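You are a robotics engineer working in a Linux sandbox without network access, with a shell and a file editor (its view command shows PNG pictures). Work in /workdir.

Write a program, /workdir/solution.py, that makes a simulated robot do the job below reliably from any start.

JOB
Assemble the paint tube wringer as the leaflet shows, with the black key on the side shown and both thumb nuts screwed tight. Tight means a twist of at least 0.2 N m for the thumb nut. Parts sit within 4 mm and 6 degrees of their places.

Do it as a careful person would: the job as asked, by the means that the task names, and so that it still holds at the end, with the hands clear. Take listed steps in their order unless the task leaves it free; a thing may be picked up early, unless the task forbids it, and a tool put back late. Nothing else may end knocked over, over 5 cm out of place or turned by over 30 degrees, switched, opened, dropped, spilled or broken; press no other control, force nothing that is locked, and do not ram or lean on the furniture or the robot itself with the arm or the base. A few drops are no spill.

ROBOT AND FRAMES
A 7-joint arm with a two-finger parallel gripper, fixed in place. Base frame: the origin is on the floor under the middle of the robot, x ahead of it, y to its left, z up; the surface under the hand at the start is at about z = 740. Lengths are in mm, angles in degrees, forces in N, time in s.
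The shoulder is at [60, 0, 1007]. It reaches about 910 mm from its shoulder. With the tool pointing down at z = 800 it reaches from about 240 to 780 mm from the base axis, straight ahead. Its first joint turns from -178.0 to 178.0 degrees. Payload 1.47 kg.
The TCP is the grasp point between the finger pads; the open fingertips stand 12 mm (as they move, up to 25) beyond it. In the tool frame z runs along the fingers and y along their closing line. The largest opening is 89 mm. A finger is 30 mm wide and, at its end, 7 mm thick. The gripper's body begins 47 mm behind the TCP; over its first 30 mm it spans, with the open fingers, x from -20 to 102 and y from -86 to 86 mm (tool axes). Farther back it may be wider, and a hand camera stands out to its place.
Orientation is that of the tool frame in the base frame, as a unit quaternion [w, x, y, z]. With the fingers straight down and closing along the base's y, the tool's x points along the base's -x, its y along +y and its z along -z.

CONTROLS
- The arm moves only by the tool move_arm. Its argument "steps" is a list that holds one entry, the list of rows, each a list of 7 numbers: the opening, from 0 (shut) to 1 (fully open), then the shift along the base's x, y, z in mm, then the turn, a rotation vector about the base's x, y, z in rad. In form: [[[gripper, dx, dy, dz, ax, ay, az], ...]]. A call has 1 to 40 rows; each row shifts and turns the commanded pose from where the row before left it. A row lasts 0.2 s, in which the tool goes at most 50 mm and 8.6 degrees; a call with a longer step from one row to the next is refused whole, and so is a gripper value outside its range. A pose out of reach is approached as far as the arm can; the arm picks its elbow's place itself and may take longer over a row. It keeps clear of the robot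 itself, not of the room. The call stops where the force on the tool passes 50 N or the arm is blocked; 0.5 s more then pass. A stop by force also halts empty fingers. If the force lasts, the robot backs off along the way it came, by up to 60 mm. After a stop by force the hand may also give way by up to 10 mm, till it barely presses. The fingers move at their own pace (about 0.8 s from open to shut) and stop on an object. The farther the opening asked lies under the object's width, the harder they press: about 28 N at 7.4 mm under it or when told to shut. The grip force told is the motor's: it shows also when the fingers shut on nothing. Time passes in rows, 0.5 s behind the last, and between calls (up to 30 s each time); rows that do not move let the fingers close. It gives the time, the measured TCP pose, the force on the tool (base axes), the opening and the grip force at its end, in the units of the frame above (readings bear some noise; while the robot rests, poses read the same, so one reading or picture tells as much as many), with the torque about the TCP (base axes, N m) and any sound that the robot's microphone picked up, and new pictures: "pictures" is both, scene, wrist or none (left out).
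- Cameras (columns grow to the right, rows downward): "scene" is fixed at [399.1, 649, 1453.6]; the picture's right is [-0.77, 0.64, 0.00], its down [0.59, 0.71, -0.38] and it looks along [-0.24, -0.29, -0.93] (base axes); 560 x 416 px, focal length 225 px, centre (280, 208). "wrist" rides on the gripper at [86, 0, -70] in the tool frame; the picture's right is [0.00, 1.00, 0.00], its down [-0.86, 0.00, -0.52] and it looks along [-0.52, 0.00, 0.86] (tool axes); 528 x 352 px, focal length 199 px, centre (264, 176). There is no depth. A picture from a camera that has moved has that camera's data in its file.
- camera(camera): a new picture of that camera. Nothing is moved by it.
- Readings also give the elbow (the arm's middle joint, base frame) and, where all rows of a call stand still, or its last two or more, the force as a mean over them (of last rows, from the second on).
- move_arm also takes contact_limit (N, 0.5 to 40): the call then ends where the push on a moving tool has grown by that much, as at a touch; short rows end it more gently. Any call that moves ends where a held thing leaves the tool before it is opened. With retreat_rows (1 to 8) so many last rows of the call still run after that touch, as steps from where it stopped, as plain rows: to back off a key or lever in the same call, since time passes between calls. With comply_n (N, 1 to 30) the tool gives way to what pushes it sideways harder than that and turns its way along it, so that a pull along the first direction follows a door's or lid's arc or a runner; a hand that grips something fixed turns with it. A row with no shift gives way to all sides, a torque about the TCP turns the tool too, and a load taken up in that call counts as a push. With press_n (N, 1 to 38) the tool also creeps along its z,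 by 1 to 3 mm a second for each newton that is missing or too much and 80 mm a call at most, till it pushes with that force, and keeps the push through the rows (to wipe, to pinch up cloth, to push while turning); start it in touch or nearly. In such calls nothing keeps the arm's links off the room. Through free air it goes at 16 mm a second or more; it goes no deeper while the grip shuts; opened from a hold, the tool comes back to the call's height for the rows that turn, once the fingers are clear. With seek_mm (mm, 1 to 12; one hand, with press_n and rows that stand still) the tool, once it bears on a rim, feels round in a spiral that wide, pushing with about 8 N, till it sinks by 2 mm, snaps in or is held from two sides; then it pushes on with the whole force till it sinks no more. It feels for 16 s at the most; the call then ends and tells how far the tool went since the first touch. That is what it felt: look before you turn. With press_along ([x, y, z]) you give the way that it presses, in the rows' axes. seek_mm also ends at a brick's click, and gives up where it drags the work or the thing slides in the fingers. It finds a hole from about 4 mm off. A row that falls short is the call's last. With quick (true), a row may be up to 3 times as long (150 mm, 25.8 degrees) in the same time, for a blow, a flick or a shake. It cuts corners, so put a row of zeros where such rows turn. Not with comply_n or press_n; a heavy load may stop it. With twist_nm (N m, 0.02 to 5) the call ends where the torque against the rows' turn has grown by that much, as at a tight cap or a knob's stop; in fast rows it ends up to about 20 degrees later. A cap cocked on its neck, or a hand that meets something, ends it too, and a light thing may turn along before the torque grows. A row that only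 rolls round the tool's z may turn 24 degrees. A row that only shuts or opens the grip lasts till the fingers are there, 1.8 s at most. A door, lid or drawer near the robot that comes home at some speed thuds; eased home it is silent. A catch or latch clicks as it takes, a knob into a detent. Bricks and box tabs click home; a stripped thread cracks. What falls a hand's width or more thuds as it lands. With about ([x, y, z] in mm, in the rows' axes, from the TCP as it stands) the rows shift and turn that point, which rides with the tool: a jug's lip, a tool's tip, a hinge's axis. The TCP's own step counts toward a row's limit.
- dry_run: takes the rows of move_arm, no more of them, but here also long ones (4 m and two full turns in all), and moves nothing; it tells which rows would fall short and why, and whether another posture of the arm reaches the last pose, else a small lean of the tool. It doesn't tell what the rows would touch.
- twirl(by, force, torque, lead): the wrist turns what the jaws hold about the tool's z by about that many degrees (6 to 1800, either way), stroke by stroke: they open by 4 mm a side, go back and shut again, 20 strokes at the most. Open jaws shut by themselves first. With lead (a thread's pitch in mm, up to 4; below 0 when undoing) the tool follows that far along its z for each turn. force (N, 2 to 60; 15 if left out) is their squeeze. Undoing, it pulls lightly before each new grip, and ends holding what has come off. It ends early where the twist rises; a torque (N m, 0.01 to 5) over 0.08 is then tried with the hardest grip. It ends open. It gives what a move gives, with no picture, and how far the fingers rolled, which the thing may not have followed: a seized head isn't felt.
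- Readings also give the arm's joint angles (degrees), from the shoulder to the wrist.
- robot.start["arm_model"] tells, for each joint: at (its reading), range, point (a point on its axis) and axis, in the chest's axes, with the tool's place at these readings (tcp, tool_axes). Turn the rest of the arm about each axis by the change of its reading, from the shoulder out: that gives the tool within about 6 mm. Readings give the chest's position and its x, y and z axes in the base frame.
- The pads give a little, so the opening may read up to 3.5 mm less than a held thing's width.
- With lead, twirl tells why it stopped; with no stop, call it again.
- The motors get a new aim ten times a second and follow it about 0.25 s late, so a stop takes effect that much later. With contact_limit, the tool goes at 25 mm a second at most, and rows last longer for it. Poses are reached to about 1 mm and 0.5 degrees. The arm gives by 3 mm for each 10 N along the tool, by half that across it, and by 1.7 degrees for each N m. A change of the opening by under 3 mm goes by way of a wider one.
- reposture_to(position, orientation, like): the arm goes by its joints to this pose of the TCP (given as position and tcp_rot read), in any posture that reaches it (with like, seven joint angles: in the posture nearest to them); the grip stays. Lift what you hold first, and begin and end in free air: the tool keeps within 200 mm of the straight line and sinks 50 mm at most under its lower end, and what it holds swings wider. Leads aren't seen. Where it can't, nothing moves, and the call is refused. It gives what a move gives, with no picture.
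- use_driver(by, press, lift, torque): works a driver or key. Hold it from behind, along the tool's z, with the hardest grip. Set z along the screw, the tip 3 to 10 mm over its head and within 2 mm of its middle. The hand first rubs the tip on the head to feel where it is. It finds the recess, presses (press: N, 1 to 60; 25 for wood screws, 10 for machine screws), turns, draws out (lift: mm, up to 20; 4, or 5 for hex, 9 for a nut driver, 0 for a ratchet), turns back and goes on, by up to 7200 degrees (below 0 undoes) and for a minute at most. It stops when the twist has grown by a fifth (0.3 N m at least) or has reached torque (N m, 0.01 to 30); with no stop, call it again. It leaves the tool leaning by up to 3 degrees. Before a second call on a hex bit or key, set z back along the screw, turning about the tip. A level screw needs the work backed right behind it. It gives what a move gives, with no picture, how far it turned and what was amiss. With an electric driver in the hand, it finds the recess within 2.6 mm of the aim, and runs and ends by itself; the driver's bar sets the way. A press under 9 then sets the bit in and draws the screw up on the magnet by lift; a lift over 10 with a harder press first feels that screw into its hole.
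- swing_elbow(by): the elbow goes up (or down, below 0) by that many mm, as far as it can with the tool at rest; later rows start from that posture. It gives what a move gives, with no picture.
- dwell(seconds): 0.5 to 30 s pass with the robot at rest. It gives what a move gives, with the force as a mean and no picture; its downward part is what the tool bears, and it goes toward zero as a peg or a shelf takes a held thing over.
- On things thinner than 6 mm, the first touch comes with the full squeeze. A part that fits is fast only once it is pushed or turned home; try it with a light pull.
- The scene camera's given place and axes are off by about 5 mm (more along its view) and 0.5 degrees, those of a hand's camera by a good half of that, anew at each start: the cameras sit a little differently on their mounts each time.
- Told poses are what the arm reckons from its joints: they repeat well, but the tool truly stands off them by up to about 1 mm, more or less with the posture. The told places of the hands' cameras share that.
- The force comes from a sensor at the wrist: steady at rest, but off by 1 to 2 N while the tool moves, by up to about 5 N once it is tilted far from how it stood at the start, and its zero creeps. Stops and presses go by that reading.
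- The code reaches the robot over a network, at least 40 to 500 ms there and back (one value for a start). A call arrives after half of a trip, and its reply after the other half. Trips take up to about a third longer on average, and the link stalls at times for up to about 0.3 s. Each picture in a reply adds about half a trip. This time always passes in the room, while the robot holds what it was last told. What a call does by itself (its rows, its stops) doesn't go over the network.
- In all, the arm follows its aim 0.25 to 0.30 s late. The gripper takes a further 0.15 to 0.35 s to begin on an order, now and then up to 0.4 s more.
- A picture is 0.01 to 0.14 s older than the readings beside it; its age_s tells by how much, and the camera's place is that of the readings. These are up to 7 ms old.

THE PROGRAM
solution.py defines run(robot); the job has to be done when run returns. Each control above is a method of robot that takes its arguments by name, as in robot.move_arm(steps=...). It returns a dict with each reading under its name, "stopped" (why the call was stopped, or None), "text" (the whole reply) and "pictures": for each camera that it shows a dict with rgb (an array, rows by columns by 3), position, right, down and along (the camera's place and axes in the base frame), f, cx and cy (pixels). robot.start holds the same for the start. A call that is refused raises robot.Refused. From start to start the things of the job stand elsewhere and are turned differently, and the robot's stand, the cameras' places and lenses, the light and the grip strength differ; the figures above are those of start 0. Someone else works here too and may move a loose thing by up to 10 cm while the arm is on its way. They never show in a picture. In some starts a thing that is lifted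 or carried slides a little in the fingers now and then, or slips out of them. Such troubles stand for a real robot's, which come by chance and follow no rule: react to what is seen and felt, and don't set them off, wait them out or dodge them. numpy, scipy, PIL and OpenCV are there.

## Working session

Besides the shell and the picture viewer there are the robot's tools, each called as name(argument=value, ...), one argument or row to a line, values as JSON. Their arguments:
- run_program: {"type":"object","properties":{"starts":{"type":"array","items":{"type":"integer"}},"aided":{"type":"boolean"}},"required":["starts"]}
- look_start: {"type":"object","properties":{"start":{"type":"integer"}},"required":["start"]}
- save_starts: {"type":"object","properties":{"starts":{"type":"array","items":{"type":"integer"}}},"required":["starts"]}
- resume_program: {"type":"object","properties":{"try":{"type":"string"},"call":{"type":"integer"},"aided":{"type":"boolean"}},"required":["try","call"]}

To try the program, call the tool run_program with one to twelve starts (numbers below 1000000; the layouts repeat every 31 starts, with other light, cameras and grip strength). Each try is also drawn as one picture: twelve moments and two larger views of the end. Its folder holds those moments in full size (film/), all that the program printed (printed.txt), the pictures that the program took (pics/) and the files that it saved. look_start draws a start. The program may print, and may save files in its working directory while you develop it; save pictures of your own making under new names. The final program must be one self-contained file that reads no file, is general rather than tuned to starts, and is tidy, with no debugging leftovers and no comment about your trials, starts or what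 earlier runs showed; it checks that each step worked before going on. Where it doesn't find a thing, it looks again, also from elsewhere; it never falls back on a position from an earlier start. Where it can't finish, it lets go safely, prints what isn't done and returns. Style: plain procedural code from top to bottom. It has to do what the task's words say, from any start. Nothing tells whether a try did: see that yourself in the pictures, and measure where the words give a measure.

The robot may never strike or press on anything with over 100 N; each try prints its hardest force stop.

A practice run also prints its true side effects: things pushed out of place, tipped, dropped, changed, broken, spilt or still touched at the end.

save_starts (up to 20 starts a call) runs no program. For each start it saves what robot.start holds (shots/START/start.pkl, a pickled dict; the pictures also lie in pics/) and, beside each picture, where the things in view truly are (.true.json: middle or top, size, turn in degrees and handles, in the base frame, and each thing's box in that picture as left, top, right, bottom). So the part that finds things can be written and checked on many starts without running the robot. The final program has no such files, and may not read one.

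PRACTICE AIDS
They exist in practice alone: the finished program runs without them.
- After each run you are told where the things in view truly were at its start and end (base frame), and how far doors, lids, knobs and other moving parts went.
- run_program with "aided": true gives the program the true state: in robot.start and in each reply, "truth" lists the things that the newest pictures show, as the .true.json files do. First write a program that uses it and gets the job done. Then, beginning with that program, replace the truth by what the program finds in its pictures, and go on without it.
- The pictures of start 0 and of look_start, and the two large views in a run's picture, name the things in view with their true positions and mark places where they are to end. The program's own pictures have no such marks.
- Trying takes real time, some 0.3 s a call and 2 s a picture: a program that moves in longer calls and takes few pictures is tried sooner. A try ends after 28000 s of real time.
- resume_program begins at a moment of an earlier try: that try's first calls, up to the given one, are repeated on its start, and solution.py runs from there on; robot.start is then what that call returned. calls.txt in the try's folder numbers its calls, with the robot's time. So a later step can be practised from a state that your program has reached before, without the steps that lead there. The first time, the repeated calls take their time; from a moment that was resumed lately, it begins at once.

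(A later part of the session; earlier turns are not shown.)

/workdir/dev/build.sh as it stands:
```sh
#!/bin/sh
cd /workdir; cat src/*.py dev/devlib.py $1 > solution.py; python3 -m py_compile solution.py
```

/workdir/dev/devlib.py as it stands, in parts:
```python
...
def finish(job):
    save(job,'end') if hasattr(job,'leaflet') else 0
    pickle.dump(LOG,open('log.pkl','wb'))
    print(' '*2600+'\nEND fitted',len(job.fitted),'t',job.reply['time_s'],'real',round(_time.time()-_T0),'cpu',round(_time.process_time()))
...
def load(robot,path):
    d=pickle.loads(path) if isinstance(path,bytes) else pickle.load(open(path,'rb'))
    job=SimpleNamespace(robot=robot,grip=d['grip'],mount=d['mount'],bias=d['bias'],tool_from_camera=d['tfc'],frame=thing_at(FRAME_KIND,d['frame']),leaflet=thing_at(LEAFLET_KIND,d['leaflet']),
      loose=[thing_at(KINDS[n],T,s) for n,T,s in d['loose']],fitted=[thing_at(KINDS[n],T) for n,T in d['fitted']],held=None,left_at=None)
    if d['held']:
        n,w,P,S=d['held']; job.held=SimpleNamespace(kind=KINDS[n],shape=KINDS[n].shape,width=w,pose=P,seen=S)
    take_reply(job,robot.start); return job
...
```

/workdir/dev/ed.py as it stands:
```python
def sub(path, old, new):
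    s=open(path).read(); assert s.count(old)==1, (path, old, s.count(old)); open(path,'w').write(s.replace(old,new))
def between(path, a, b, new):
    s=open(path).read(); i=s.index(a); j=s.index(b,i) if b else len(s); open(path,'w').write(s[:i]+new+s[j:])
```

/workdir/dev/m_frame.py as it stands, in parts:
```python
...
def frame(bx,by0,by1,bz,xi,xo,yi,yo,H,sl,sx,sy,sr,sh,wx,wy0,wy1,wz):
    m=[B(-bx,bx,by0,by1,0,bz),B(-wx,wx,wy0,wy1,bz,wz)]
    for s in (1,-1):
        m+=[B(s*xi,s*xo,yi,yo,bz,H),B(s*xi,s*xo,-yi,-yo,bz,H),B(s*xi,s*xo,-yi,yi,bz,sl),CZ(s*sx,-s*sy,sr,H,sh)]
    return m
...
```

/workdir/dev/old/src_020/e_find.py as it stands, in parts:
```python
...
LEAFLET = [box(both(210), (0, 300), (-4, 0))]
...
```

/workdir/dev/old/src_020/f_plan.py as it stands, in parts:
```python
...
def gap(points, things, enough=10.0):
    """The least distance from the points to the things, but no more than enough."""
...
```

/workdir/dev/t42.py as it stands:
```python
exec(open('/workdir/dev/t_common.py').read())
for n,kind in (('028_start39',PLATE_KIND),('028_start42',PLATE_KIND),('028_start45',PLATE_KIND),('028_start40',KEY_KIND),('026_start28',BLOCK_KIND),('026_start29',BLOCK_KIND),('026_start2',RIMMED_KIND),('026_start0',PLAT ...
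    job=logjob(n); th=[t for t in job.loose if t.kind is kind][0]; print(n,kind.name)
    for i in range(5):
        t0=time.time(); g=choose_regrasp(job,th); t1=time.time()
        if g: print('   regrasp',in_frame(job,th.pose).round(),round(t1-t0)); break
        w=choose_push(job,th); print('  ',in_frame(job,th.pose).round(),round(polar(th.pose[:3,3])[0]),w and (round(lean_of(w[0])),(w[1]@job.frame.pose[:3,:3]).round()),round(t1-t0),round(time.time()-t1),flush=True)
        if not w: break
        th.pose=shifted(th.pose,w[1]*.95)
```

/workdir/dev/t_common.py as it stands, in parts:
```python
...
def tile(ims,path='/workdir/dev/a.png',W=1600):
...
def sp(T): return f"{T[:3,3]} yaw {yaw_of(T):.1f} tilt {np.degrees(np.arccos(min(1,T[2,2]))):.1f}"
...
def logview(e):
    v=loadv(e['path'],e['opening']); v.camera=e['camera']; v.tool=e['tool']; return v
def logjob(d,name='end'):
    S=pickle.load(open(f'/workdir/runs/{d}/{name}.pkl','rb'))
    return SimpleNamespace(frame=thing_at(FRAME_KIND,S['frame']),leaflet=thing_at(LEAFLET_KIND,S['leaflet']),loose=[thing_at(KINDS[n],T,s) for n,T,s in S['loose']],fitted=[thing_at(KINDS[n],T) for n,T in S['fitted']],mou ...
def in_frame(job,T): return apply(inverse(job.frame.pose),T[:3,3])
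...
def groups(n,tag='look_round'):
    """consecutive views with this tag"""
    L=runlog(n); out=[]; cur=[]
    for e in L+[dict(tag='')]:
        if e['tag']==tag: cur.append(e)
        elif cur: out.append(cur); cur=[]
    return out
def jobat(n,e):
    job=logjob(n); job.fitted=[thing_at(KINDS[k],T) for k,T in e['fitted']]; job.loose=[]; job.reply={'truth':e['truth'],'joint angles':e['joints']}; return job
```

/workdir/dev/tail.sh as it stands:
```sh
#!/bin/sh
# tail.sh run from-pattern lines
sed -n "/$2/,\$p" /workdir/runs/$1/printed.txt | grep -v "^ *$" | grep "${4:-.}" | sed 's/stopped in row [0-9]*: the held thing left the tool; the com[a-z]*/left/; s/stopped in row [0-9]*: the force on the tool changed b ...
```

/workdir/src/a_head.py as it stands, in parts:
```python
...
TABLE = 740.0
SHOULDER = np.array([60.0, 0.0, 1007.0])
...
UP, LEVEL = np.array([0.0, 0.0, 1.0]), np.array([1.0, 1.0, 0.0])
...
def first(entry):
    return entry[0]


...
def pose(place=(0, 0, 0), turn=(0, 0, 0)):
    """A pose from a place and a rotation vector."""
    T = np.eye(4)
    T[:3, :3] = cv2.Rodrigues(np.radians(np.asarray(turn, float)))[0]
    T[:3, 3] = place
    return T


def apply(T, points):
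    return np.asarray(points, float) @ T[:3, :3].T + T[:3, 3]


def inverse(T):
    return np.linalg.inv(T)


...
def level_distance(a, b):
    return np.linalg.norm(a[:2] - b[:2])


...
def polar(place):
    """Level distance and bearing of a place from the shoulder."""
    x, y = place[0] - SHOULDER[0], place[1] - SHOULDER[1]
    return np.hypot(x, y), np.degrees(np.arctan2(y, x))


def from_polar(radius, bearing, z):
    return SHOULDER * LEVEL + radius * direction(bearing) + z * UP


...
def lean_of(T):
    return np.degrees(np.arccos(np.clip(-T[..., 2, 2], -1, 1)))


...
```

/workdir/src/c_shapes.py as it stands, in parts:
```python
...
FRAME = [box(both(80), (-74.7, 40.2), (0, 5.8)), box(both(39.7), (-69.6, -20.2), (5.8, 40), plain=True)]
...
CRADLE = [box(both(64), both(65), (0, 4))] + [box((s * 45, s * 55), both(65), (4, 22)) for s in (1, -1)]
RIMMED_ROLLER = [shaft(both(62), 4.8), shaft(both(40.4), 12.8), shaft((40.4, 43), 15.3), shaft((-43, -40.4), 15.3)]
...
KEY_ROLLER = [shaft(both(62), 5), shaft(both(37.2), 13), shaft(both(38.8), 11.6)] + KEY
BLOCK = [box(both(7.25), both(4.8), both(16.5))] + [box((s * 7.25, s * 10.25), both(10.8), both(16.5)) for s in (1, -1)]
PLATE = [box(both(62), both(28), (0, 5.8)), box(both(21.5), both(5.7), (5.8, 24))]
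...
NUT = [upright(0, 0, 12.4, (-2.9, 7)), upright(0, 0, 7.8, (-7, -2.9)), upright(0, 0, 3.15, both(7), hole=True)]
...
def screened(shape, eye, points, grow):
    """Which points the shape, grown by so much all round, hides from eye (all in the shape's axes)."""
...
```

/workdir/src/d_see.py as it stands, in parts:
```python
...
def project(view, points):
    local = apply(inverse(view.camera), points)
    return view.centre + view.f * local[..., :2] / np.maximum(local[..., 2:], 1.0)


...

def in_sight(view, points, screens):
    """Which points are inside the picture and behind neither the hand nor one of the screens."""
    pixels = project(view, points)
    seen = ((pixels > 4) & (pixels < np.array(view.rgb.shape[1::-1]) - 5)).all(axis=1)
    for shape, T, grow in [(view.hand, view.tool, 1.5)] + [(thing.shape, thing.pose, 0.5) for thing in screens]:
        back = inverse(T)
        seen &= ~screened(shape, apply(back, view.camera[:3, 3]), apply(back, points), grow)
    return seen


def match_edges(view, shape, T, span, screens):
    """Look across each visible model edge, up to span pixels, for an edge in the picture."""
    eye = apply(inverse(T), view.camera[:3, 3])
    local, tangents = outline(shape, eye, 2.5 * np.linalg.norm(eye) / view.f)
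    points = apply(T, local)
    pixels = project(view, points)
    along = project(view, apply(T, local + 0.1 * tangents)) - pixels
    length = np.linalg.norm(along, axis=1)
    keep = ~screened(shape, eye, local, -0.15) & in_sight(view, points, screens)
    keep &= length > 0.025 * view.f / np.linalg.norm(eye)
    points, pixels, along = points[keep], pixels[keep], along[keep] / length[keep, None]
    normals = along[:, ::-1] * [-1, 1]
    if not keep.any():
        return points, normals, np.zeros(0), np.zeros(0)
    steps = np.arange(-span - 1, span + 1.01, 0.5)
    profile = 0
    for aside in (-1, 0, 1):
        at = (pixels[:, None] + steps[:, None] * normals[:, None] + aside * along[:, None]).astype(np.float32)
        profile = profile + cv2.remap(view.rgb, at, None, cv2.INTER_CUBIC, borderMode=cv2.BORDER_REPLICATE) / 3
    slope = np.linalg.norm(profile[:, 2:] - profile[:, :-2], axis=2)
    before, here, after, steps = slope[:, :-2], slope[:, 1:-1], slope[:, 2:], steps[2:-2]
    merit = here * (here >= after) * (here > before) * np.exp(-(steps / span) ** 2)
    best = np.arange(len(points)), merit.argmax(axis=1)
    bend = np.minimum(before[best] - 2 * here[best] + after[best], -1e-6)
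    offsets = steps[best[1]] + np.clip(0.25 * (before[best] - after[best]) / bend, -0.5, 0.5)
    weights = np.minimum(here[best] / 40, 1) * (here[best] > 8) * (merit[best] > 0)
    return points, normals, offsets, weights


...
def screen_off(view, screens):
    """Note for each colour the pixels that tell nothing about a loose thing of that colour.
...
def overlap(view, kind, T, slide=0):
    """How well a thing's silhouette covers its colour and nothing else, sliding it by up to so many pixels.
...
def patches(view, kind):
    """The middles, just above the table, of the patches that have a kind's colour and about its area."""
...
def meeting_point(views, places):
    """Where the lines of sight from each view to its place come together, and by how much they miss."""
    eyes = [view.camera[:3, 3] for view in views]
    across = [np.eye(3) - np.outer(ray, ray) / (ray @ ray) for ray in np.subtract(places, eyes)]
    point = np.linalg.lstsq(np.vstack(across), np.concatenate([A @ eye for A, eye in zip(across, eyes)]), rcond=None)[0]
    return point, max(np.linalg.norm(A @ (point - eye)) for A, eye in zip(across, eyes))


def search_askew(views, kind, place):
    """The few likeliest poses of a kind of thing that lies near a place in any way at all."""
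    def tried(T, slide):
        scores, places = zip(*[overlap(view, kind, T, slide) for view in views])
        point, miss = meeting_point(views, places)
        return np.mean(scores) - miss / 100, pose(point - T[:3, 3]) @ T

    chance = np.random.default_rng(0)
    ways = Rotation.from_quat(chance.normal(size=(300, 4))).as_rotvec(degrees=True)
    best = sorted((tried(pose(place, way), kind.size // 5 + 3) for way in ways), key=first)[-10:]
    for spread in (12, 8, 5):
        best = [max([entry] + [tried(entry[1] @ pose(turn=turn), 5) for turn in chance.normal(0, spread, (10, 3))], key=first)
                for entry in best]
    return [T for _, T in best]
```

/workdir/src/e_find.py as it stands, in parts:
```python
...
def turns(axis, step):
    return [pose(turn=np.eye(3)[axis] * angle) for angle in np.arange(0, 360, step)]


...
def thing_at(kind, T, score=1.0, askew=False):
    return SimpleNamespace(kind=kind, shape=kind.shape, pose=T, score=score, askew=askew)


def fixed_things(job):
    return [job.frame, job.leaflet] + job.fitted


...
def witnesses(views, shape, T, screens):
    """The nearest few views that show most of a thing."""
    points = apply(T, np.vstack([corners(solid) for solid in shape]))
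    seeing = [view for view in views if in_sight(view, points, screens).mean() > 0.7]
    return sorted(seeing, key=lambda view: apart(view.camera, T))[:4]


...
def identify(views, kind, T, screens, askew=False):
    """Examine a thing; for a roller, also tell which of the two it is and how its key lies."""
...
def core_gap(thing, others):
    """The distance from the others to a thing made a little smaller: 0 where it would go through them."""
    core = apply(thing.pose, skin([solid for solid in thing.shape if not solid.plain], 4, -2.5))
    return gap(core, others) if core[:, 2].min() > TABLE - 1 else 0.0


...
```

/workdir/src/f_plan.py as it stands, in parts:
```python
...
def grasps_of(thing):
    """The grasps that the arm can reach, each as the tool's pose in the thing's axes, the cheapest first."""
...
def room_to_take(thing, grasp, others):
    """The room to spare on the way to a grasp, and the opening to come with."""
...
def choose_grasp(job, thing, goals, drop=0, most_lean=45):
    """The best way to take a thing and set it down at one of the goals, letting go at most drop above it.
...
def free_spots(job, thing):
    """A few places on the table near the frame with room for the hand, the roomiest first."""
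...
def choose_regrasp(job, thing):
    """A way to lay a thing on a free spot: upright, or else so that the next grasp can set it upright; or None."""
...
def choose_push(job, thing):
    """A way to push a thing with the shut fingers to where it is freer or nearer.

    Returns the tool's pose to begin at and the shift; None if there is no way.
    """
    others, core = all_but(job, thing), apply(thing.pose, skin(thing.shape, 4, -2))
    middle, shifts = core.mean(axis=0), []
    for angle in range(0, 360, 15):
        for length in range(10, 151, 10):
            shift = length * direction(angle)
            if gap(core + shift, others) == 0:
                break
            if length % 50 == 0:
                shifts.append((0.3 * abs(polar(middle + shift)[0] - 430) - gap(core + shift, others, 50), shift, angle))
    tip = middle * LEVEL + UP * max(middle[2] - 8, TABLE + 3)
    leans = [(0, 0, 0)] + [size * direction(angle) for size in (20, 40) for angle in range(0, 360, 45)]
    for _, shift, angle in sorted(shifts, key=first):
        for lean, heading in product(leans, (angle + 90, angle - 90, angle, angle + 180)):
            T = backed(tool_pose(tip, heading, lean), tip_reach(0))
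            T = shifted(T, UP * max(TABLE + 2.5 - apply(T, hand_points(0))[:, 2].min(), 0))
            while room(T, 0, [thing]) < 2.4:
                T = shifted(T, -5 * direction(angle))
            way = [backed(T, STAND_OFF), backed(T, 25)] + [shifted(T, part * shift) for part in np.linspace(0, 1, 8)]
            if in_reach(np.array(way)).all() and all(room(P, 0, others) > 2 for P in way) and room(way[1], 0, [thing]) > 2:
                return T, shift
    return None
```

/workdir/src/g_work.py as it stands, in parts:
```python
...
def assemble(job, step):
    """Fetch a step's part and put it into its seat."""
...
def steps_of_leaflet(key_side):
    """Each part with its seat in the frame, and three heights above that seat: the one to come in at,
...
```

```bash
cd /workdir && python3 - <<'E'
exec(open('dev/ed.py').read())
between('src/e_find.py','END_TO_END = ','LOOSE_KINDS = ','''def make_kind(name, shape, colour, size, area=None, sure=None, rests=(), tilts=(), alike=(), pinches=(), bites=()):
    """A kind of thing.

    area: the range of its coloured patch in mm2. sure: the score that makes a sighting good.
    rests: its poses on the table or in the cradle, each with the turn that leaves its looks alike.
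    tilts: further poses in which it may be put down, to tip over from there.
    alike: the turns that map it onto itself. pinches: poses whose y is a closing line, each with the width there.
    bites: how far the fingertips go past that line and aside of it, the best first.
    """
    return SimpleNamespace(**locals())


END_TO_END = [pose(turn=(90, 0, 0)), pose(turn=(-90, 0, 0))]
FRAME_KIND = make_kind("frame", FRAME, "red", 160, area=(5000, 70000), sure=0.6, rests=[(pose(), 360)])
LEAFLET_KIND = make_kind("leaflet", LEAFLET, "all", 420)
CRADLE_KIND = make_kind("cradle", CRADLE, "wood", 130, area=(2000, 30000), sure=0.25, rests=[(pose(), 180)])
RIMMED_KIND = make_kind(
    "rimmed roller", RIMMED_ROLLER, "metal", 100, area=(1200, 9000), sure=0.35,
    rests=[(pose(UP * 15.5), 180), (pose(UP * 27), 180)],
    alike=[A @ B for A in turns(0, 7.5) for B in turns(2, 180)],
    pinches=[(T, 26) for T in turns(0, 7.5)],
    bites=[(8, 0), (6, 0), (8, 8), (6, 8), (4, 0), (6, 16), (6, 24)])
KEY_KIND = make_kind(
    "key roller", KEY_ROLLER, "metal", 100, area=(1200, 9000), sure=0.3,
    rests=[(pose(UP * 13), 180), (pose(UP * 27), 180)],
    alike=turns(0, 180), pinches=RIMMED_KIND.pinches, bites=RIMMED_KIND.bites)
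BLOCK_KIND = make_kind(
    "bearing block", BLOCK, "brass", 35, area=(200, 2600), sure=0.42,
    rests=[(pose(UP * 16.5), 180), (pose(UP * 11, (90, 0, 0)), 180), (pose(UP * 10.25, (0, 90, 0)), 180)],
    alike=[A @ B for A in turns(0, 180) for B in turns(2, 180)],
    pinches=[*zip(turns(2, 90), (22, 21, 22, 21)), *[(T, 33) for T in END_TO_END]],
    bites=[(2, 0), (-2, 0), (2, 8), (-6, 0), (-2, 8), (-6, 8)])
PLATE_KIND = make_kind(
    "bridge plate", PLATE, "red", 124, area=(2500, 12000), sure=0.45, rests=[(pose(), 180)],
    tilts=[(pose(UP * 14, (30, 0, 0)), 360), (pose(UP * 24.2, (155, 0, 0)), 360)],
    alike=turns(2, 180),
    pinches=[*zip([pose(UP * 15) @ T for T in turns(2, 90)], (14, 44, 14, 44)),
             *[(pose(UP * 2.9) @ T, 56) for T in turns(2, 180)],
             *[(pose((0, y, 2.9)) @ T, 6) for y in (22, -22) for T in END_TO_END]],
    bites=[(6, 0), (3, 0), (6, 8), (0, 0), (3, 8), (6, 16), (0, 16), (6, 24), (0, 24)])
NUT_KIND = make_kind(
    "thumb nut", NUT, "brass", 30, area=(200, 2000), sure=0.42,
    rests=[(pose(UP * 7), 1), (pose(UP * 12.5, (90, 0, 0)), 360), (pose(UP * 7, (180, 0, 0)), 1)],
    alike=turns(2, 15),
    pinches=[(pose(UP * 2) @ T, 25.5) for T in turns(2, 15)] + [(T, 14) for T in END_TO_END],
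    bites=[(6, 0), (4, 0), (2, 0), (4, 8), (2, 4), (2, 8), (1.5, 11.5)])
''')
between('src/f_plan.py','def choose_regrasp','def choose_push','''def choose_regrasp(job, thing):
    """A way to lay a thing on a free spot: upright, or else so that the next grasp can set it upright; or None."""
    def ways(spot, rests):
        return [pose(spot, UP * yaw) @ rest for rest, symmetry in rests for yaw in range(0, symmetry, 30)]

    kind = thing.kind
    spots = [spot for spot in free_spots(job, thing) if level_distance(spot, thing.pose[:3, 3]) > 30]
    cleared = SimpleNamespace(**{**vars(job), "loose": [other for other in job.loose if other is not thing]})
    for number, rest in enumerate([*kind.rests[:1], *kind.tilts, *kind.rests[1:]]):
        for spot in spots:
            goals, upright = ways(spot, [rest]), ways(spot, [*kind.rests[:1], *kind.tilts[:1]])
            if number > 0:
                goals = [goal for goal in goals if choose_grasp(cleared, thing_at(kind, goal), upright, 7, 62)] or goals
            grasp = choose_grasp(job, thing, goals, 7, 62)
            if grasp is not None:
                return grasp
    return None


''')
E
cat > dev/t41.py <<'E'
exec(open('/workdir/dev/t_common.py').read())
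for n in ('028_start42','028_start45'):
  job=logjob(n); th=[t for t in job.loose if t.kind is PLATE_KIND][0]; print(sp(th.pose),[ (polar(s)[0].round(),in_frame(job,pose(s)).round()) for s in free_spots(job,th)])
  g=choose_regrasp(job,th); print(g and (g.width,sp(g.goal),lean_of(g.goal@g.pose),g.drop))
  job.loose=[]
  for r,tilt,z in ((430,139,22.7),(430,180,24)):
    out=[]
    for yaw in range(240,310,10):
        T=pose(from_polar(r,-10,TABLE),UP*(yaw-10))@pose(UP*z,(tilt,0,0)); th=thing_at(PLATE_KIND,T)
        g=choose_regrasp(job,th); out.append((g and g.width,sum(room_to_take(th,x,[])[0]>1 for x in grasps_of(th))))
    print(r,tilt,out,flush=True)
E
OMP_NUM_THREADS=1 timeout 500 python3 dev/t41.py | sed 's/np.[a-z0-9]*//g'
```

```text
[560.32 600.85 762.54] yaw 125.7 tilt 139.5 [((644.0), array([220., -20.,   0.])), ((542.0), array([-100., -160.,    0.])), ((506.0), array([  20., -160.,   -0.]))]
None
430 139 [(6, (41)), (None, (25)), (None, (12)), (None, 0), (None, (12)), (None, (25)), (6, (41))]
430 180 [(56, 258), (56, 258), (56, 258), (56, 258), (56, 258), (56, 258), (56, 258)]
[556.72 571.75 763.84] yaw -169.9 tilt 179.3 [((650.0), array([200.,  40.,  -0.])), ((553.0), array([-180., -140.,    0.])), ((569.0), array([180., -40.,  -0.]))]
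(56, '[574.18 398.24 764.2 ] yaw 180.0 tilt 155.0', (28.904555633054446), (4.0))
430 139 [(6, (41)), (None, (25)), (None, (12)), (None, 0), (None, (12)), (None, (25)), (6, (41))]
430 180 [(56, 258), (56, 258), (56, 258), (56, 258), (56, 258), (56, 258), (56, 258)]
```

```bash
cd /workdir && python3 - <<'E'
exec(open('dev/ed.py').read())
sub('src/e_find.py','tilts=[(pose(UP * 14, (30, 0, 0)), 360), (pose(UP * 24.2, (155, 0, 0)), 360)],','tilts=[(pose(UP * z, (tilt, 0, 0)), 360) for z, tilt in ((16, 35), (22.7, 139), (24.2, 155))],')
E
OMP_NUM_THREADS=1 timeout 500 python3 dev/t41.py | sed 's/np.[a-z0-9]*//g'; grep -n "" runs/028_start39/calls.txt | sed -n '1,3p'; grep -h "LOST" runs/028_start{39,42,45,40}/printed.txt; for s in 39:724 42:793 45:593 40:467; do awk -v t=${s#*:} '{for(i=1;i<=NF;i++) if ($i+0>t+2 && $i+0<t+12 && $i ~ /\./) {print FILENAME": "substr($0,1,80); exit}}' runs/028_start${s%:*}/calls.txt; done; cat dev/main3.py
```

```text
[560.32 600.85 762.54] yaw 125.7 tilt 139.5 [((644.0), array([220., -20.,   0.])), ((542.0), array([-100., -160.,    0.])), ((506.0), array([  20., -160.,   -0.]))]
None
430 139 [(6, (41)), (6, (25)), (6, (12)), (None, 0), (6, (12)), (6, (25)), (6, (41))]
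430 180 [(56, 258), (56, 258), (56, 258), (56, 258), (56, 258), (56, 258), (56, 258)]
[556.72 571.75 763.84] yaw -169.9 tilt 179.3 [((650.0), array([200.,  40.,  -0.])), ((553.0), array([-180., -140.,    0.])), ((569.0), array([180., -40.,  -0.]))]
(56, '[574.18 398.24 762.7 ] yaw -150.0 tilt 139.0', (43.197920256624954), (6.0))
430 139 [(6, (41)), (6, (25)), (6, (12)), (None, 0), (6, (12)), (6, (25)), (6, (41))]
430 180 [(56, 258), (56, 258), (56, 258), (56, 258), (56, 258), (56, 258), (56, 258)]
1:1 2.9 s move_arm
2:2 3.7 s move_arm
3:3 6.1 s move_arm
   LOST 0.0 None [-146.27  -64.98  107.36] 135.3
   LOST 27.4 None [ 49.66   0.17 102.33] 420.0
   LOST 0.0 None [ 17.92   6.37 168.63] 480.2
   LOST 0.0 None [ -0.33   0.46 167.33] 724.4
   LOST 0.0 None [ 94.37 -79.24 118.82] 119.0
   LOST 32.0 None [-1.18 -0.35 77.35] 362.6
   LOST 0.0 None [ 32.17 -37.93 173.98] 425.6
   LOST 0.0 None [ 97.85 -53.57 146.6 ] 598.6
   LOST 0.0 None [   4.52 -164.62   51.92] 651.1
   LOST 0.0 None [  8.12   0.53 169.26] 793.2
   LOST 0.0 None [-170.79   63.54  134.2 ] 209.8
   LOST 0.0 None [ -2.11   1.34 165.82] 422.2
   LOST 0.0 None [ -0.73   0.1  169.35] 593.9
   LOST 0.0 None [ 2.56 76.84 75.67] 115.8
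   LOST 0.0 None [-22.51  -4.69 159.12] 467.3
runs/028_start39/calls.txt: 282 726.8 s move_arm
runs/028_start42/calls.txt: 322 795.7 s move_arm
runs/028_start45/calls.txt: 237 595.5 s move_arm
runs/028_start40/calls.txt: 122 470.2 s move_arm
def run(robot):
    job=load(robot,'/workdir/runs/022_start18/s2.pkl'); job.grip=0
    def rp(T,like,tag):
        x,y,z,w=Rotation.from_matrix(T[:3,:3]).as_quat().tolist()
        try:
            take_reply(job,robot.reposture_to(position=T[:3,3].tolist(),orientation=[w,x,y,z],**({} if like is None else dict(like=[float(a) for a in like]))))
            print(tag,'ok',job.reply['joint angles'],job.reply['time_s'],job.reply['stopped']); return True
        except robot.Refused as e: print(tag,e)
    b=polar(job.tool[:3,3])[1]
    T=tool_pose(from_polar(470,b-15,TABLE+330),b+165)
    print(move(job,T,30),job.reply['joint angles'])
    nat=np.array([b-15,-3,0,95,0,80,0])
    if not rp(T,nat,'nat'):
        r=robot.swing_elbow(by=300); take_reply(job,r); print('swing',r['joint angles'],r['elbow'],r['time_s'])
        rp(T,nat,'nat2')
    r=robot.swing_elbow(by=-120); take_reply(job,r); print('swing',r['joint angles'],r['elbow'],r['time_s'])
    r=robot.swing_elbow(by=300); take_reply(job,r); print('swing',r['joint angles'],r['elbow'],r['time_s'],delta(T,job.tool))
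```

```bash
cd /workdir && cat > dev/main4.py <<'E'
CASES={726.8:('028_start39','s4'),795.7:('028_start42','s4'),595.5:('028_start45','s4'),470.2:('028_start40','s1')}
def run(robot):
    n,s=CASES[min(CASES,key=lambda t:abs(t-robot.start['time_s']))]
    job=load(robot,f'/workdir/runs/{n}/{s}.pkl'); job.grip=robot.start['opening']/89
    step=steps_of_leaflet(1)[len(job.fitted)]
    for t in job.loose:
        if t.kind is step.kind: t.pose=job.frame.pose@pose((0,60,0))
    try:
        assemble(job,step); job.fitted.append(thing_at(step.kind,job.frame.pose@step.seat))
    except RuntimeError as e: print('Stopped',e)
    finish(job)
E
sh dev/build.sh dev/main4.py
```

```text
(no output)
```

resume_program(
  try="028_start42",
  call=322,
  aided=true,
)

```text
start 42: the program crashed; ended at 796 s after 0 calls; force stops 0; side effects: none; picture: runs/029_start42/film.png
truly, at the start (base frame, mm): rimmed roller middle [164.0, 631.0, 767.0], turned -67.0 degrees; key roller middle [239.0, 649.0, 767.0], turned -67.0 degrees; bearing block middle [493.0, 260.0, 756.0], turned 79.0 degrees; bearing block middle [308.0, 429.0, 756.0], turned 108.0 degrees; bridge plate middle [600.0, 479.0, 752.0], turned -136.0 degrees; thumb nut middle [534.0, 599.0, 747.0], turned -71.0 degrees; thumb nut middle [492.0, 416.0, 747.0], turned 77.0 degrees
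truly, at the end (base frame, mm): key roller middle [449.0, 537.0, 801.0], turned -45.0 degrees; bearing block middle [404.0, 582.0, 822.0], turned -45.0 degrees; bearing block middle [475.0, 512.0, 822.0], turned 135.0 degrees; bridge plate middle [554.0, 596.0, 754.0], turned -54.0 degrees; thumb nut middle [433.0, 352.0, 747.0], turned 111.0 degrees; thumb nut middle [493.0, 416.0, 747.0], turned 77.0 degrees; leaflet middle [630.0, 773.0, 873.0], turned -39.0 degrees; roller cradle middle [199.0, 646.0, 754.0], turned -67.0 degrees
   == bridge plate 795.7
Traceback (most recent call last):
  File "solution.py", line 1550, in run
    assemble(job,step); job.fitted.append(thing_at(step.kind,job.frame.pose@step.seat))
    ~~~~~~~~^^^^^^^^^^
  File "solution.py", line 1366, in assemble
    thing, views = locate(job, step.kind)
                   ~~~~~~^^^^^^^^^^^^^^^^
  File "solution.py", line 988, in locate
    views = look_round(job, place)
  File "solution.py", line 957, in look_round
    view = imagined(job, survey_pose(place + ahead * direction(heading), heading, TRAVEL_Z))
  File "solution.py", line 947, in imagined
    camera = T @ inverse(job.view.tool) @ job.view.camera
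                         ^^^^^^^^
AttributeError: 'types.SimpleNamespace' object has no attribute 'view'
```

resume_program(
  try="028_start45",
  call=237,
  aided=true,
)

```text
start 45: the program crashed; ended at 596 s after 0 calls; force stops 0; side effects: none; picture: runs/030_start45/film.png
truly, at the start (base frame, mm): rimmed roller middle [233.0, 709.0, 767.0], turned -61.0 degrees; key roller middle [306.0, 734.0, 767.0], turned -61.0 degrees; bearing block middle [347.0, 323.0, 756.0], turned 4.0 degrees; bearing block middle [540.0, 279.0, 756.0], turned 127.0 degrees; bridge plate middle [586.0, 463.0, 752.0], turned 89.0 degrees; thumb nut middle [307.0, 600.0, 747.0], turned -106.0 degrees; thumb nut middle [521.0, 219.0, 747.0], turned 115.0 degrees
truly, at the end (base frame, mm): rimmed roller middle [406.0, 512.0, 775.0], turned -45.0 degrees; key roller middle [413.0, 502.0, 801.0], turned -45.0 degrees; bearing block middle [440.0, 476.0, 822.0], turned -45.0 degrees; bearing block middle [370.0, 547.0, 822.0], turned 135.0 degrees; bridge plate middle [557.0, 572.0, 752.0], turned -170.0 degrees; thumb nut middle [521.0, 219.0, 747.0], turned 115.0 degrees; roller cradle middle [265.0, 728.0, 754.0], turned -61.0 degrees; leaflet middle [591.0, 764.0, 873.0], turned -46.0 degrees
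   == bridge plate 595.5
Traceback (most recent call last):
  File "solution.py", line 1550, in run
    assemble(job,step); job.fitted.append(thing_at(step.kind,job.frame.pose@step.seat))
    ~~~~~~~~^^^^^^^^^^
  File "solution.py", line 1366, in assemble
    thing, views = locate(job, step.kind)
                   ~~~~~~^^^^^^^^^^^^^^^^
  File "solution.py", line 988, in locate
    views = look_round(job, place)
  File "solution.py", line 957, in look_round
    view = imagined(job, survey_pose(place + ahead * direction(heading), heading, TRAVEL_Z))
  File "solution.py", line 947, in imagined
    camera = T @ inverse(job.view.tool) @ job.view.camera
                         ^^^^^^^^
AttributeError: 'types.SimpleNamespace' object has no attribute 'view'
```

resume_program(
  try="028_start40",
  call=122,
  aided=true,
)

```text
start 40: the program crashed; ended at 470 s after 0 calls; force stops 0; side effects: none; picture: runs/031_start40/film.png
truly, at the start (base frame, mm): rimmed roller middle [220.0, 565.0, 767.0], turned -16.0 degrees; key roller middle [253.0, 635.0, 767.0], turned -16.0 degrees; bearing block middle [337.0, 405.0, 756.0], turned 109.0 degrees; bearing block middle [547.0, 639.0, 756.0], turned 5.0 degrees; bridge plate middle [516.0, 241.0, 752.0], turned -44.0 degrees; thumb nut middle [502.0, 605.0, 747.0], turned -121.0 degrees; thumb nut middle [471.0, 362.0, 747.0], turned -51.0 degrees; roller cradle middle [230.0, 602.0, 754.0], turned -16.0 degrees
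truly, at the end (base frame, mm): rimmed roller middle [440.0, 548.0, 775.0], turned -45.0 degrees; key roller middle [304.0, 601.0, 753.0], turned -106.0 degrees; bearing block middle [337.0, 405.0, 756.0], turned 109.0 degrees; bearing block middle [547.0, 639.0, 756.0], turned 5.0 degrees; bridge plate middle [516.0, 241.0, 752.0], turned -44.0 degrees; thumb nut middle [483.0, 624.0, 747.0], turned -170.0 degrees; thumb nut middle [471.0, 362.0, 747.0], turned -51.0 degrees; roller cradle middle [219.0, 606.0, 754.0], turned -20.0 degrees; leaflet middle [609.0, 801.0, 873.0], turned -54.0 degrees
   == key roller 470.2
Traceback (most recent call last):
  File "solution.py", line 1550, in run
    assemble(job,step); job.fitted.append(thing_at(step.kind,job.frame.pose@step.seat))
    ~~~~~~~~^^^^^^^^^^
  File "solution.py", line 1366, in assemble
    thing, views = locate(job, step.kind)
                   ~~~~~~^^^^^^^^^^^^^^^^
  File "solution.py", line 988, in locate
    views = look_round(job, place)
  File "solution.py", line 957, in look_round
    view = imagined(job, survey_pose(place + ahead * direction(heading), heading, TRAVEL_Z))
  File "solution.py", line 947, in imagined
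    camera = T @ inverse(job.view.tool) @ job.view.camera
                         ^^^^^^^^
AttributeError: 'types.SimpleNamespace' object has no attribute 'view'
```

```bash
cd /workdir && sed -i 's/    step=steps_of_leaflet(1)\[len(job.fitted)\]/    look(job); step=steps_of_leaflet(1)[len(job.fitted)]/' dev/main4.py && sh dev/build.sh dev/main4.py
```

```text
(no output)
```

resume_program(
  try="028_start42",
  call=322,
  aided=true,
)

```text
start 42: the program ran to its end; ended at 1201 s after 121 calls; force stops 0; side effects: none; picture: runs/032_start42/film.png
truly, at the start (base frame, mm): rimmed roller middle [164.0, 631.0, 767.0], turned -67.0 degrees; key roller middle [239.0, 649.0, 767.0], turned -67.0 degrees; bearing block middle [493.0, 260.0, 756.0], turned 79.0 degrees; bearing block middle [308.0, 429.0, 756.0], turned 108.0 degrees; bridge plate middle [600.0, 479.0, 752.0], turned -136.0 degrees; thumb nut middle [534.0, 599.0, 747.0], turned -71.0 degrees; thumb nut middle [492.0, 416.0, 747.0], turned 77.0 degrees
truly, at the end (base frame, mm): key roller middle [449.0, 537.0, 801.0], turned -45.0 degrees; bearing block middle [404.0, 582.0, 822.0], turned -45.0 degrees; bearing block middle [475.0, 512.0, 822.0], turned 135.0 degrees; bridge plate middle [492.0, 651.0, 754.0], turned -69.0 degrees; thumb nut middle [433.0, 352.0, 747.0], turned 111.0 degrees; thumb nut middle [493.0, 416.0, 747.0], turned 77.0 degrees; blank canvas middle [914.0, 172.0, 793.0], turned -45.0 degrees
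                                                                                                                                                                                                                                                                                                                                                                                                                                                                                                                                                                                                                                                                                                                                                                                                                                                                                                                                                                                                                                                                                                                                                                                                                                                                                                                                                                                                                                                                                                                                                                                                                                                                                                                                                                                                                                                                                                                                                                                                                                                                                                                                                                                                                                                                                                                                                                                                                                                                                                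                                                            
END fitted 4 t 1201.2 real 469 cpu 111
```

```bash
cd /workdir && sh dev/tail.sh 032_start42 "==" 30 | cut -c1-140; ls runs/032_start42/film | head -20
```

```text
 == bridge plate 796.7
 stock thu 0.79 (130 -56 7 t0);
 stock thu 0.79 (130 -55 7 t0); thu 0.76 (133 -143 7 t0);
 stock bri* 0.74 (47 123 23 t139) ERR0/t139;
 grasp
 ASIDE
 PUSH [123.89 132.28 34.62] 20.0 [-48.28 -13.02 0. ]
 pushed None [0.1, -0.4, -0.3]
 == bridge plate 892.9
 stock bri* 0.71 (9 119 22 t139) ERR1/t139;
 grasp
 ASIDE
 PUSH [ 80.41 127.62 33.69] 20.0 [-48.28 -13.02 0. ]
 pushed None [0.6, -0.3, 0.2]
 == bridge plate 954.7
 stock
 stock
 stock thu 0.78 (133 -143 7 t0); thu 0.78 (130 -55 7 t0);
 stock
 stock cra 0.58 (-240 -101 1 t0);
 stock thu 0.84 (133 -142 7 t0); thu 0.80 (130 -55 7 t0);
 stock
 stock cra 0.59 (-240 -102 0 t0); bea 0.37 (-591 -84 11 t90) ERR552/t180;
 stock
 stock
 stock
 stock
 stock
 stock
Stopped no bridge plate was found
00_794s.png
01_839s.png
02_839s.png
03_884s.png
04_946s.png
05_1002s.png
06_1002s.png
07_1058s.png
08_1115s.png
09_1174s.png
10_1174s.png
11_1201s.png
```

```bash
cd /workdir && cat > dev/t43.py <<'E'
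exec(open('/workdir/dev/t_common.py').read())
n='032_start42'; G=groups(n); g=G[2][:6]
job=jobat(n,g[-1]); V=[logview(e) for e in g]
for v in V:
    screen_off(v,fixed_things(job)); print(in_frame(job,v.camera).round(),[in_frame(job,pose(p)).round() for p in patches(v,PLATE_KIND)])
tile([v.rgb.astype(np.uint8) for v in V])
E
python3 dev/t43.py
```

```text
Traceback (most recent call last):
  File "/workdir/dev/t43.py", line 2, in <module>
    n='032_start42'; G=groups(n); g=G[2][:6]
                                    ~^^^
IndexError: list index out of range
```

View /workdir/dev/a.png

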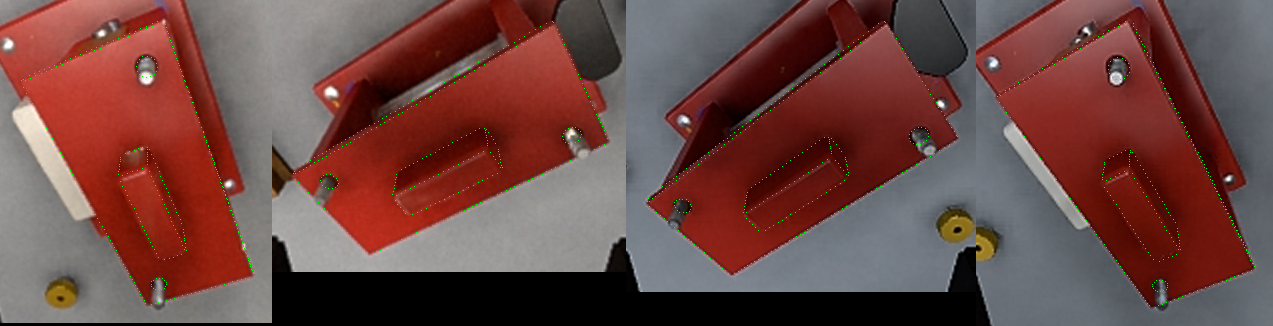

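```bash
cd /workdir && sed -i 's/g=G\[2\]\[:6\]/g=G[0][12:18]/' dev/t43.py && python3 dev/t43.py
```

```text
[-98.  41. 248.] [array([-43., 119.,  15.])]
[ 52.  79. 248.] [array([-37., 116.,  15.])]
[ 16. -51. 248.] [array([-29., 113.,  15.])]
[-87. -98. 248.] []
[-82.  43. 249.] []
[-243.  -47.  248.] []
```

View /workdir/dev/a.png

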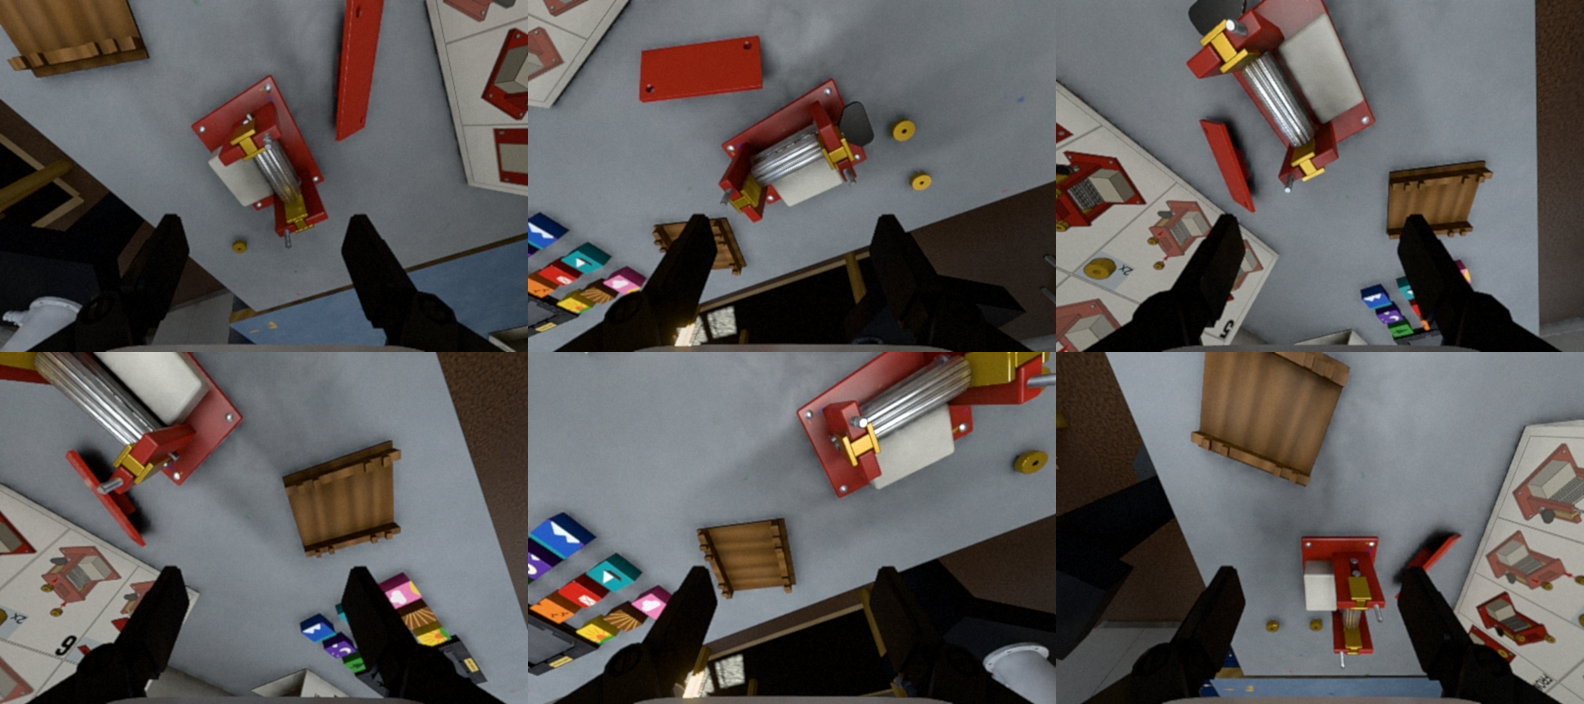

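```bash
cd /workdir && cat > dev/t44.py <<'E'
exec(open('/workdir/dev/t_common.py').read())
n='032_start42'; G=groups(n); g=G[0][12:15]
job=jobat(n,g[-1]); V=[logview(e) for e in g]; kind=PLATE_KIND; screens=fixed_things(job)
for v in V: screen_off(v,screens)
for pair in combinations([(view, place) for view in V for place in patches(view, kind)], 2):
    place, miss = meeting_point(*zip(*pair)); print(in_frame(job,pose(place)),miss,[round(overlap(view, kind, pose(place), kind.size // 5)[0],2) for view in V])
    t0=time.time(); C=search_askew(V,kind,place); print(time.time()-t0)
    for T in C[-5:]:
        th=identify(V,kind,T,screens,True); print('  ',np.round([overlap(v,kind,T)[0] for v in V],2),round(th.score,2),in_frame(job,th.pose).round(),round(180-lean_of(th.pose)),core_gap(th,screens),len(witnesses(V,kind.shape,th.pose,screens)))
    break
E
OMP_NUM_THREADS=1 python3 dev/t44.py
```

```text
[-40.65 119.88   6.34] 2.2647691843062967 [0.35, 0.49, 0.41]
4.256090879440308
   [0.86 0.66 0.74] 0.15 [-37. 116.  17.] 82 0.0 3
   [0.84 0.75 0.73] 0.26 [-38. 118.  -1.] 18 0.0 3
   [0.73 0.77 0.67] 0.14 [-72. 128.  -1.] 78 0.0 3
   [0.83 0.85 0.75] 0.32 [-39. 116.   7.] 39 0.0 3
   [0.76 0.72 0.77] 0.12 [-34. 117.  28.] 98 0.0 2
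```

```bash
cd /workdir && python3 - <<'E'
exec(open('dev/ed.py').read())
sub('src/e_find.py','''sure=0.45, rests=[(pose(), 180)],
    tilts=[(pose(UP * z, (tilt, 0, 0)), 360) for z, tilt in ((16, 35), (22.7, 139), (24.2, 155))],
''','''sure=0.45,
    rests=[(pose(), 180), (pose(UP * 22.5, (139, 0, 0)), 360), (pose(UP * 24, (180, 0, 0)), 180)],
    tilts=[(pose(UP * 16, (35, 0, 0)), 360), (pose(UP * 24.2, (155, 0, 0)), 360)],
''')
sub('src/d_see.py','''    best = sorted((tried(pose(place, way), kind.size // 5 + 3) for way in ways), key=first)[-10:]
''','''    best = sorted((tried(pose(place, way), kind.size // 5 + 3) for way in ways), key=first)[-10:]
    best += [tried(T @ pose(turn=(180, 0, 0)), 8) for _, T in best[-5:]]
''')
sub('src/f_plan.py','''                shifts.append((0.3 * abs(polar(middle + shift)[0] - 430) - gap(core + shift, others, 50), shift, angle))
''','''                behind = 1 - clear_from(SHOULDER * LEVEL + UP * (TABLE + 15), core + shift, others).mean()
                cost = 0.3 * abs(polar(middle + shift)[0] - 430) + 100 * behind - gap(core + shift, others, 50)
                shifts.append((cost, shift, angle))
''')
between('src/d_see.py','def in_sight','def match_edges','''def clear_from(eye, points, screens, grow=0.5):
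    """Which points none of the screens hides from eye."""
    clear = np.ones(len(points), bool)
    for thing in screens:
        back = inverse(thing.pose)
        clear &= ~screened(thing.shape, apply(back, eye), apply(back, points), grow)
    return clear


def in_sight(view, points, screens):
    """Which points are inside the picture and behind neither the hand nor one of the screens."""
    pixels, eye, hand = project(view, points), view.camera[:3, 3], SimpleNamespace(shape=view.hand, pose=view.tool)
    inside = ((pixels > 4) & (pixels < np.array(view.rgb.shape[1::-1]) - 5)).all(axis=1)
    return inside & clear_from(eye, points, [hand], 1.5) & clear_from(eye, points, screens)


''')
E
export OMP_NUM_THREADS=1; (timeout 500 python3 dev/t42.py | head -24 > dev/o1.txt &) ; timeout 500 python3 dev/t40.py 032_start42 028_start45 022_start16 022_start17 022_start19 | cut -c1-200 | awk '!s[$1 $4 $5 $6]++' | head -12; cat dev/o1.txt
```

```text
61 292 {'rimmed roller': [0.59, 0.62, 0.71], 'key roller': [0.4, 0.47, 0.63], 'bearing block': [0.6, 0.61, 0.75], 'bridge plate': [0.8, 0.84, 0.87], 'thumb nut': [0.83, 0.83, 0.87]}
```

```bash
cd /workdir && sleep 20; cat dev/o1.txt; sh dev/build.sh dev/main4.py
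```

```text
(no output)
```

resume_program(
  try="028_start42",
  call=322,
  aided=true,
)

```text
start 42: the program ran to its end; ended at 984 s after 65 calls; force stops 0; side effects: none; picture: runs/033_start42/film.png
truly, at the start (base frame, mm): rimmed roller middle [164.0, 631.0, 767.0], turned -67.0 degrees; key roller middle [239.0, 649.0, 767.0], turned -67.0 degrees; bearing block middle [493.0, 260.0, 756.0], turned 79.0 degrees; bearing block middle [308.0, 429.0, 756.0], turned 108.0 degrees; bridge plate middle [600.0, 479.0, 752.0], turned -136.0 degrees; thumb nut middle [534.0, 599.0, 747.0], turned -71.0 degrees; thumb nut middle [492.0, 416.0, 747.0], turned 77.0 degrees
truly, at the end (base frame, mm): bearing block middle [404.0, 582.0, 822.0], turned -45.0 degrees; bridge plate middle [440.0, 547.0, 852.0], turned 135.0 degrees; thumb nut middle [433.0, 352.0, 747.0], turned 111.0 degrees; thumb nut middle [493.0, 416.0, 747.0], turned 77.0 degrees; leaflet middle [630.0, 773.0, 873.0], turned -39.0 degrees; roller cradle middle [199.0, 646.0, 754.0], turned -67.0 degrees
                                                                                                                                                                                                                                                                                                                                                                                                                                                                                                                                                                                                                                                                                                                                                                                                                                                                                                                                                                                                                                                                                                                                                                                                                                                                                                        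                                                                                                                                                                                                                                                                                                                                                                                                                                                                                                                                                                                                                                                                                                                                                                                                                                                                                                                                                                                                                                                                                                                                                                                                                                                      
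END fitted 5 t 983.9 real 240 cpu 50
```

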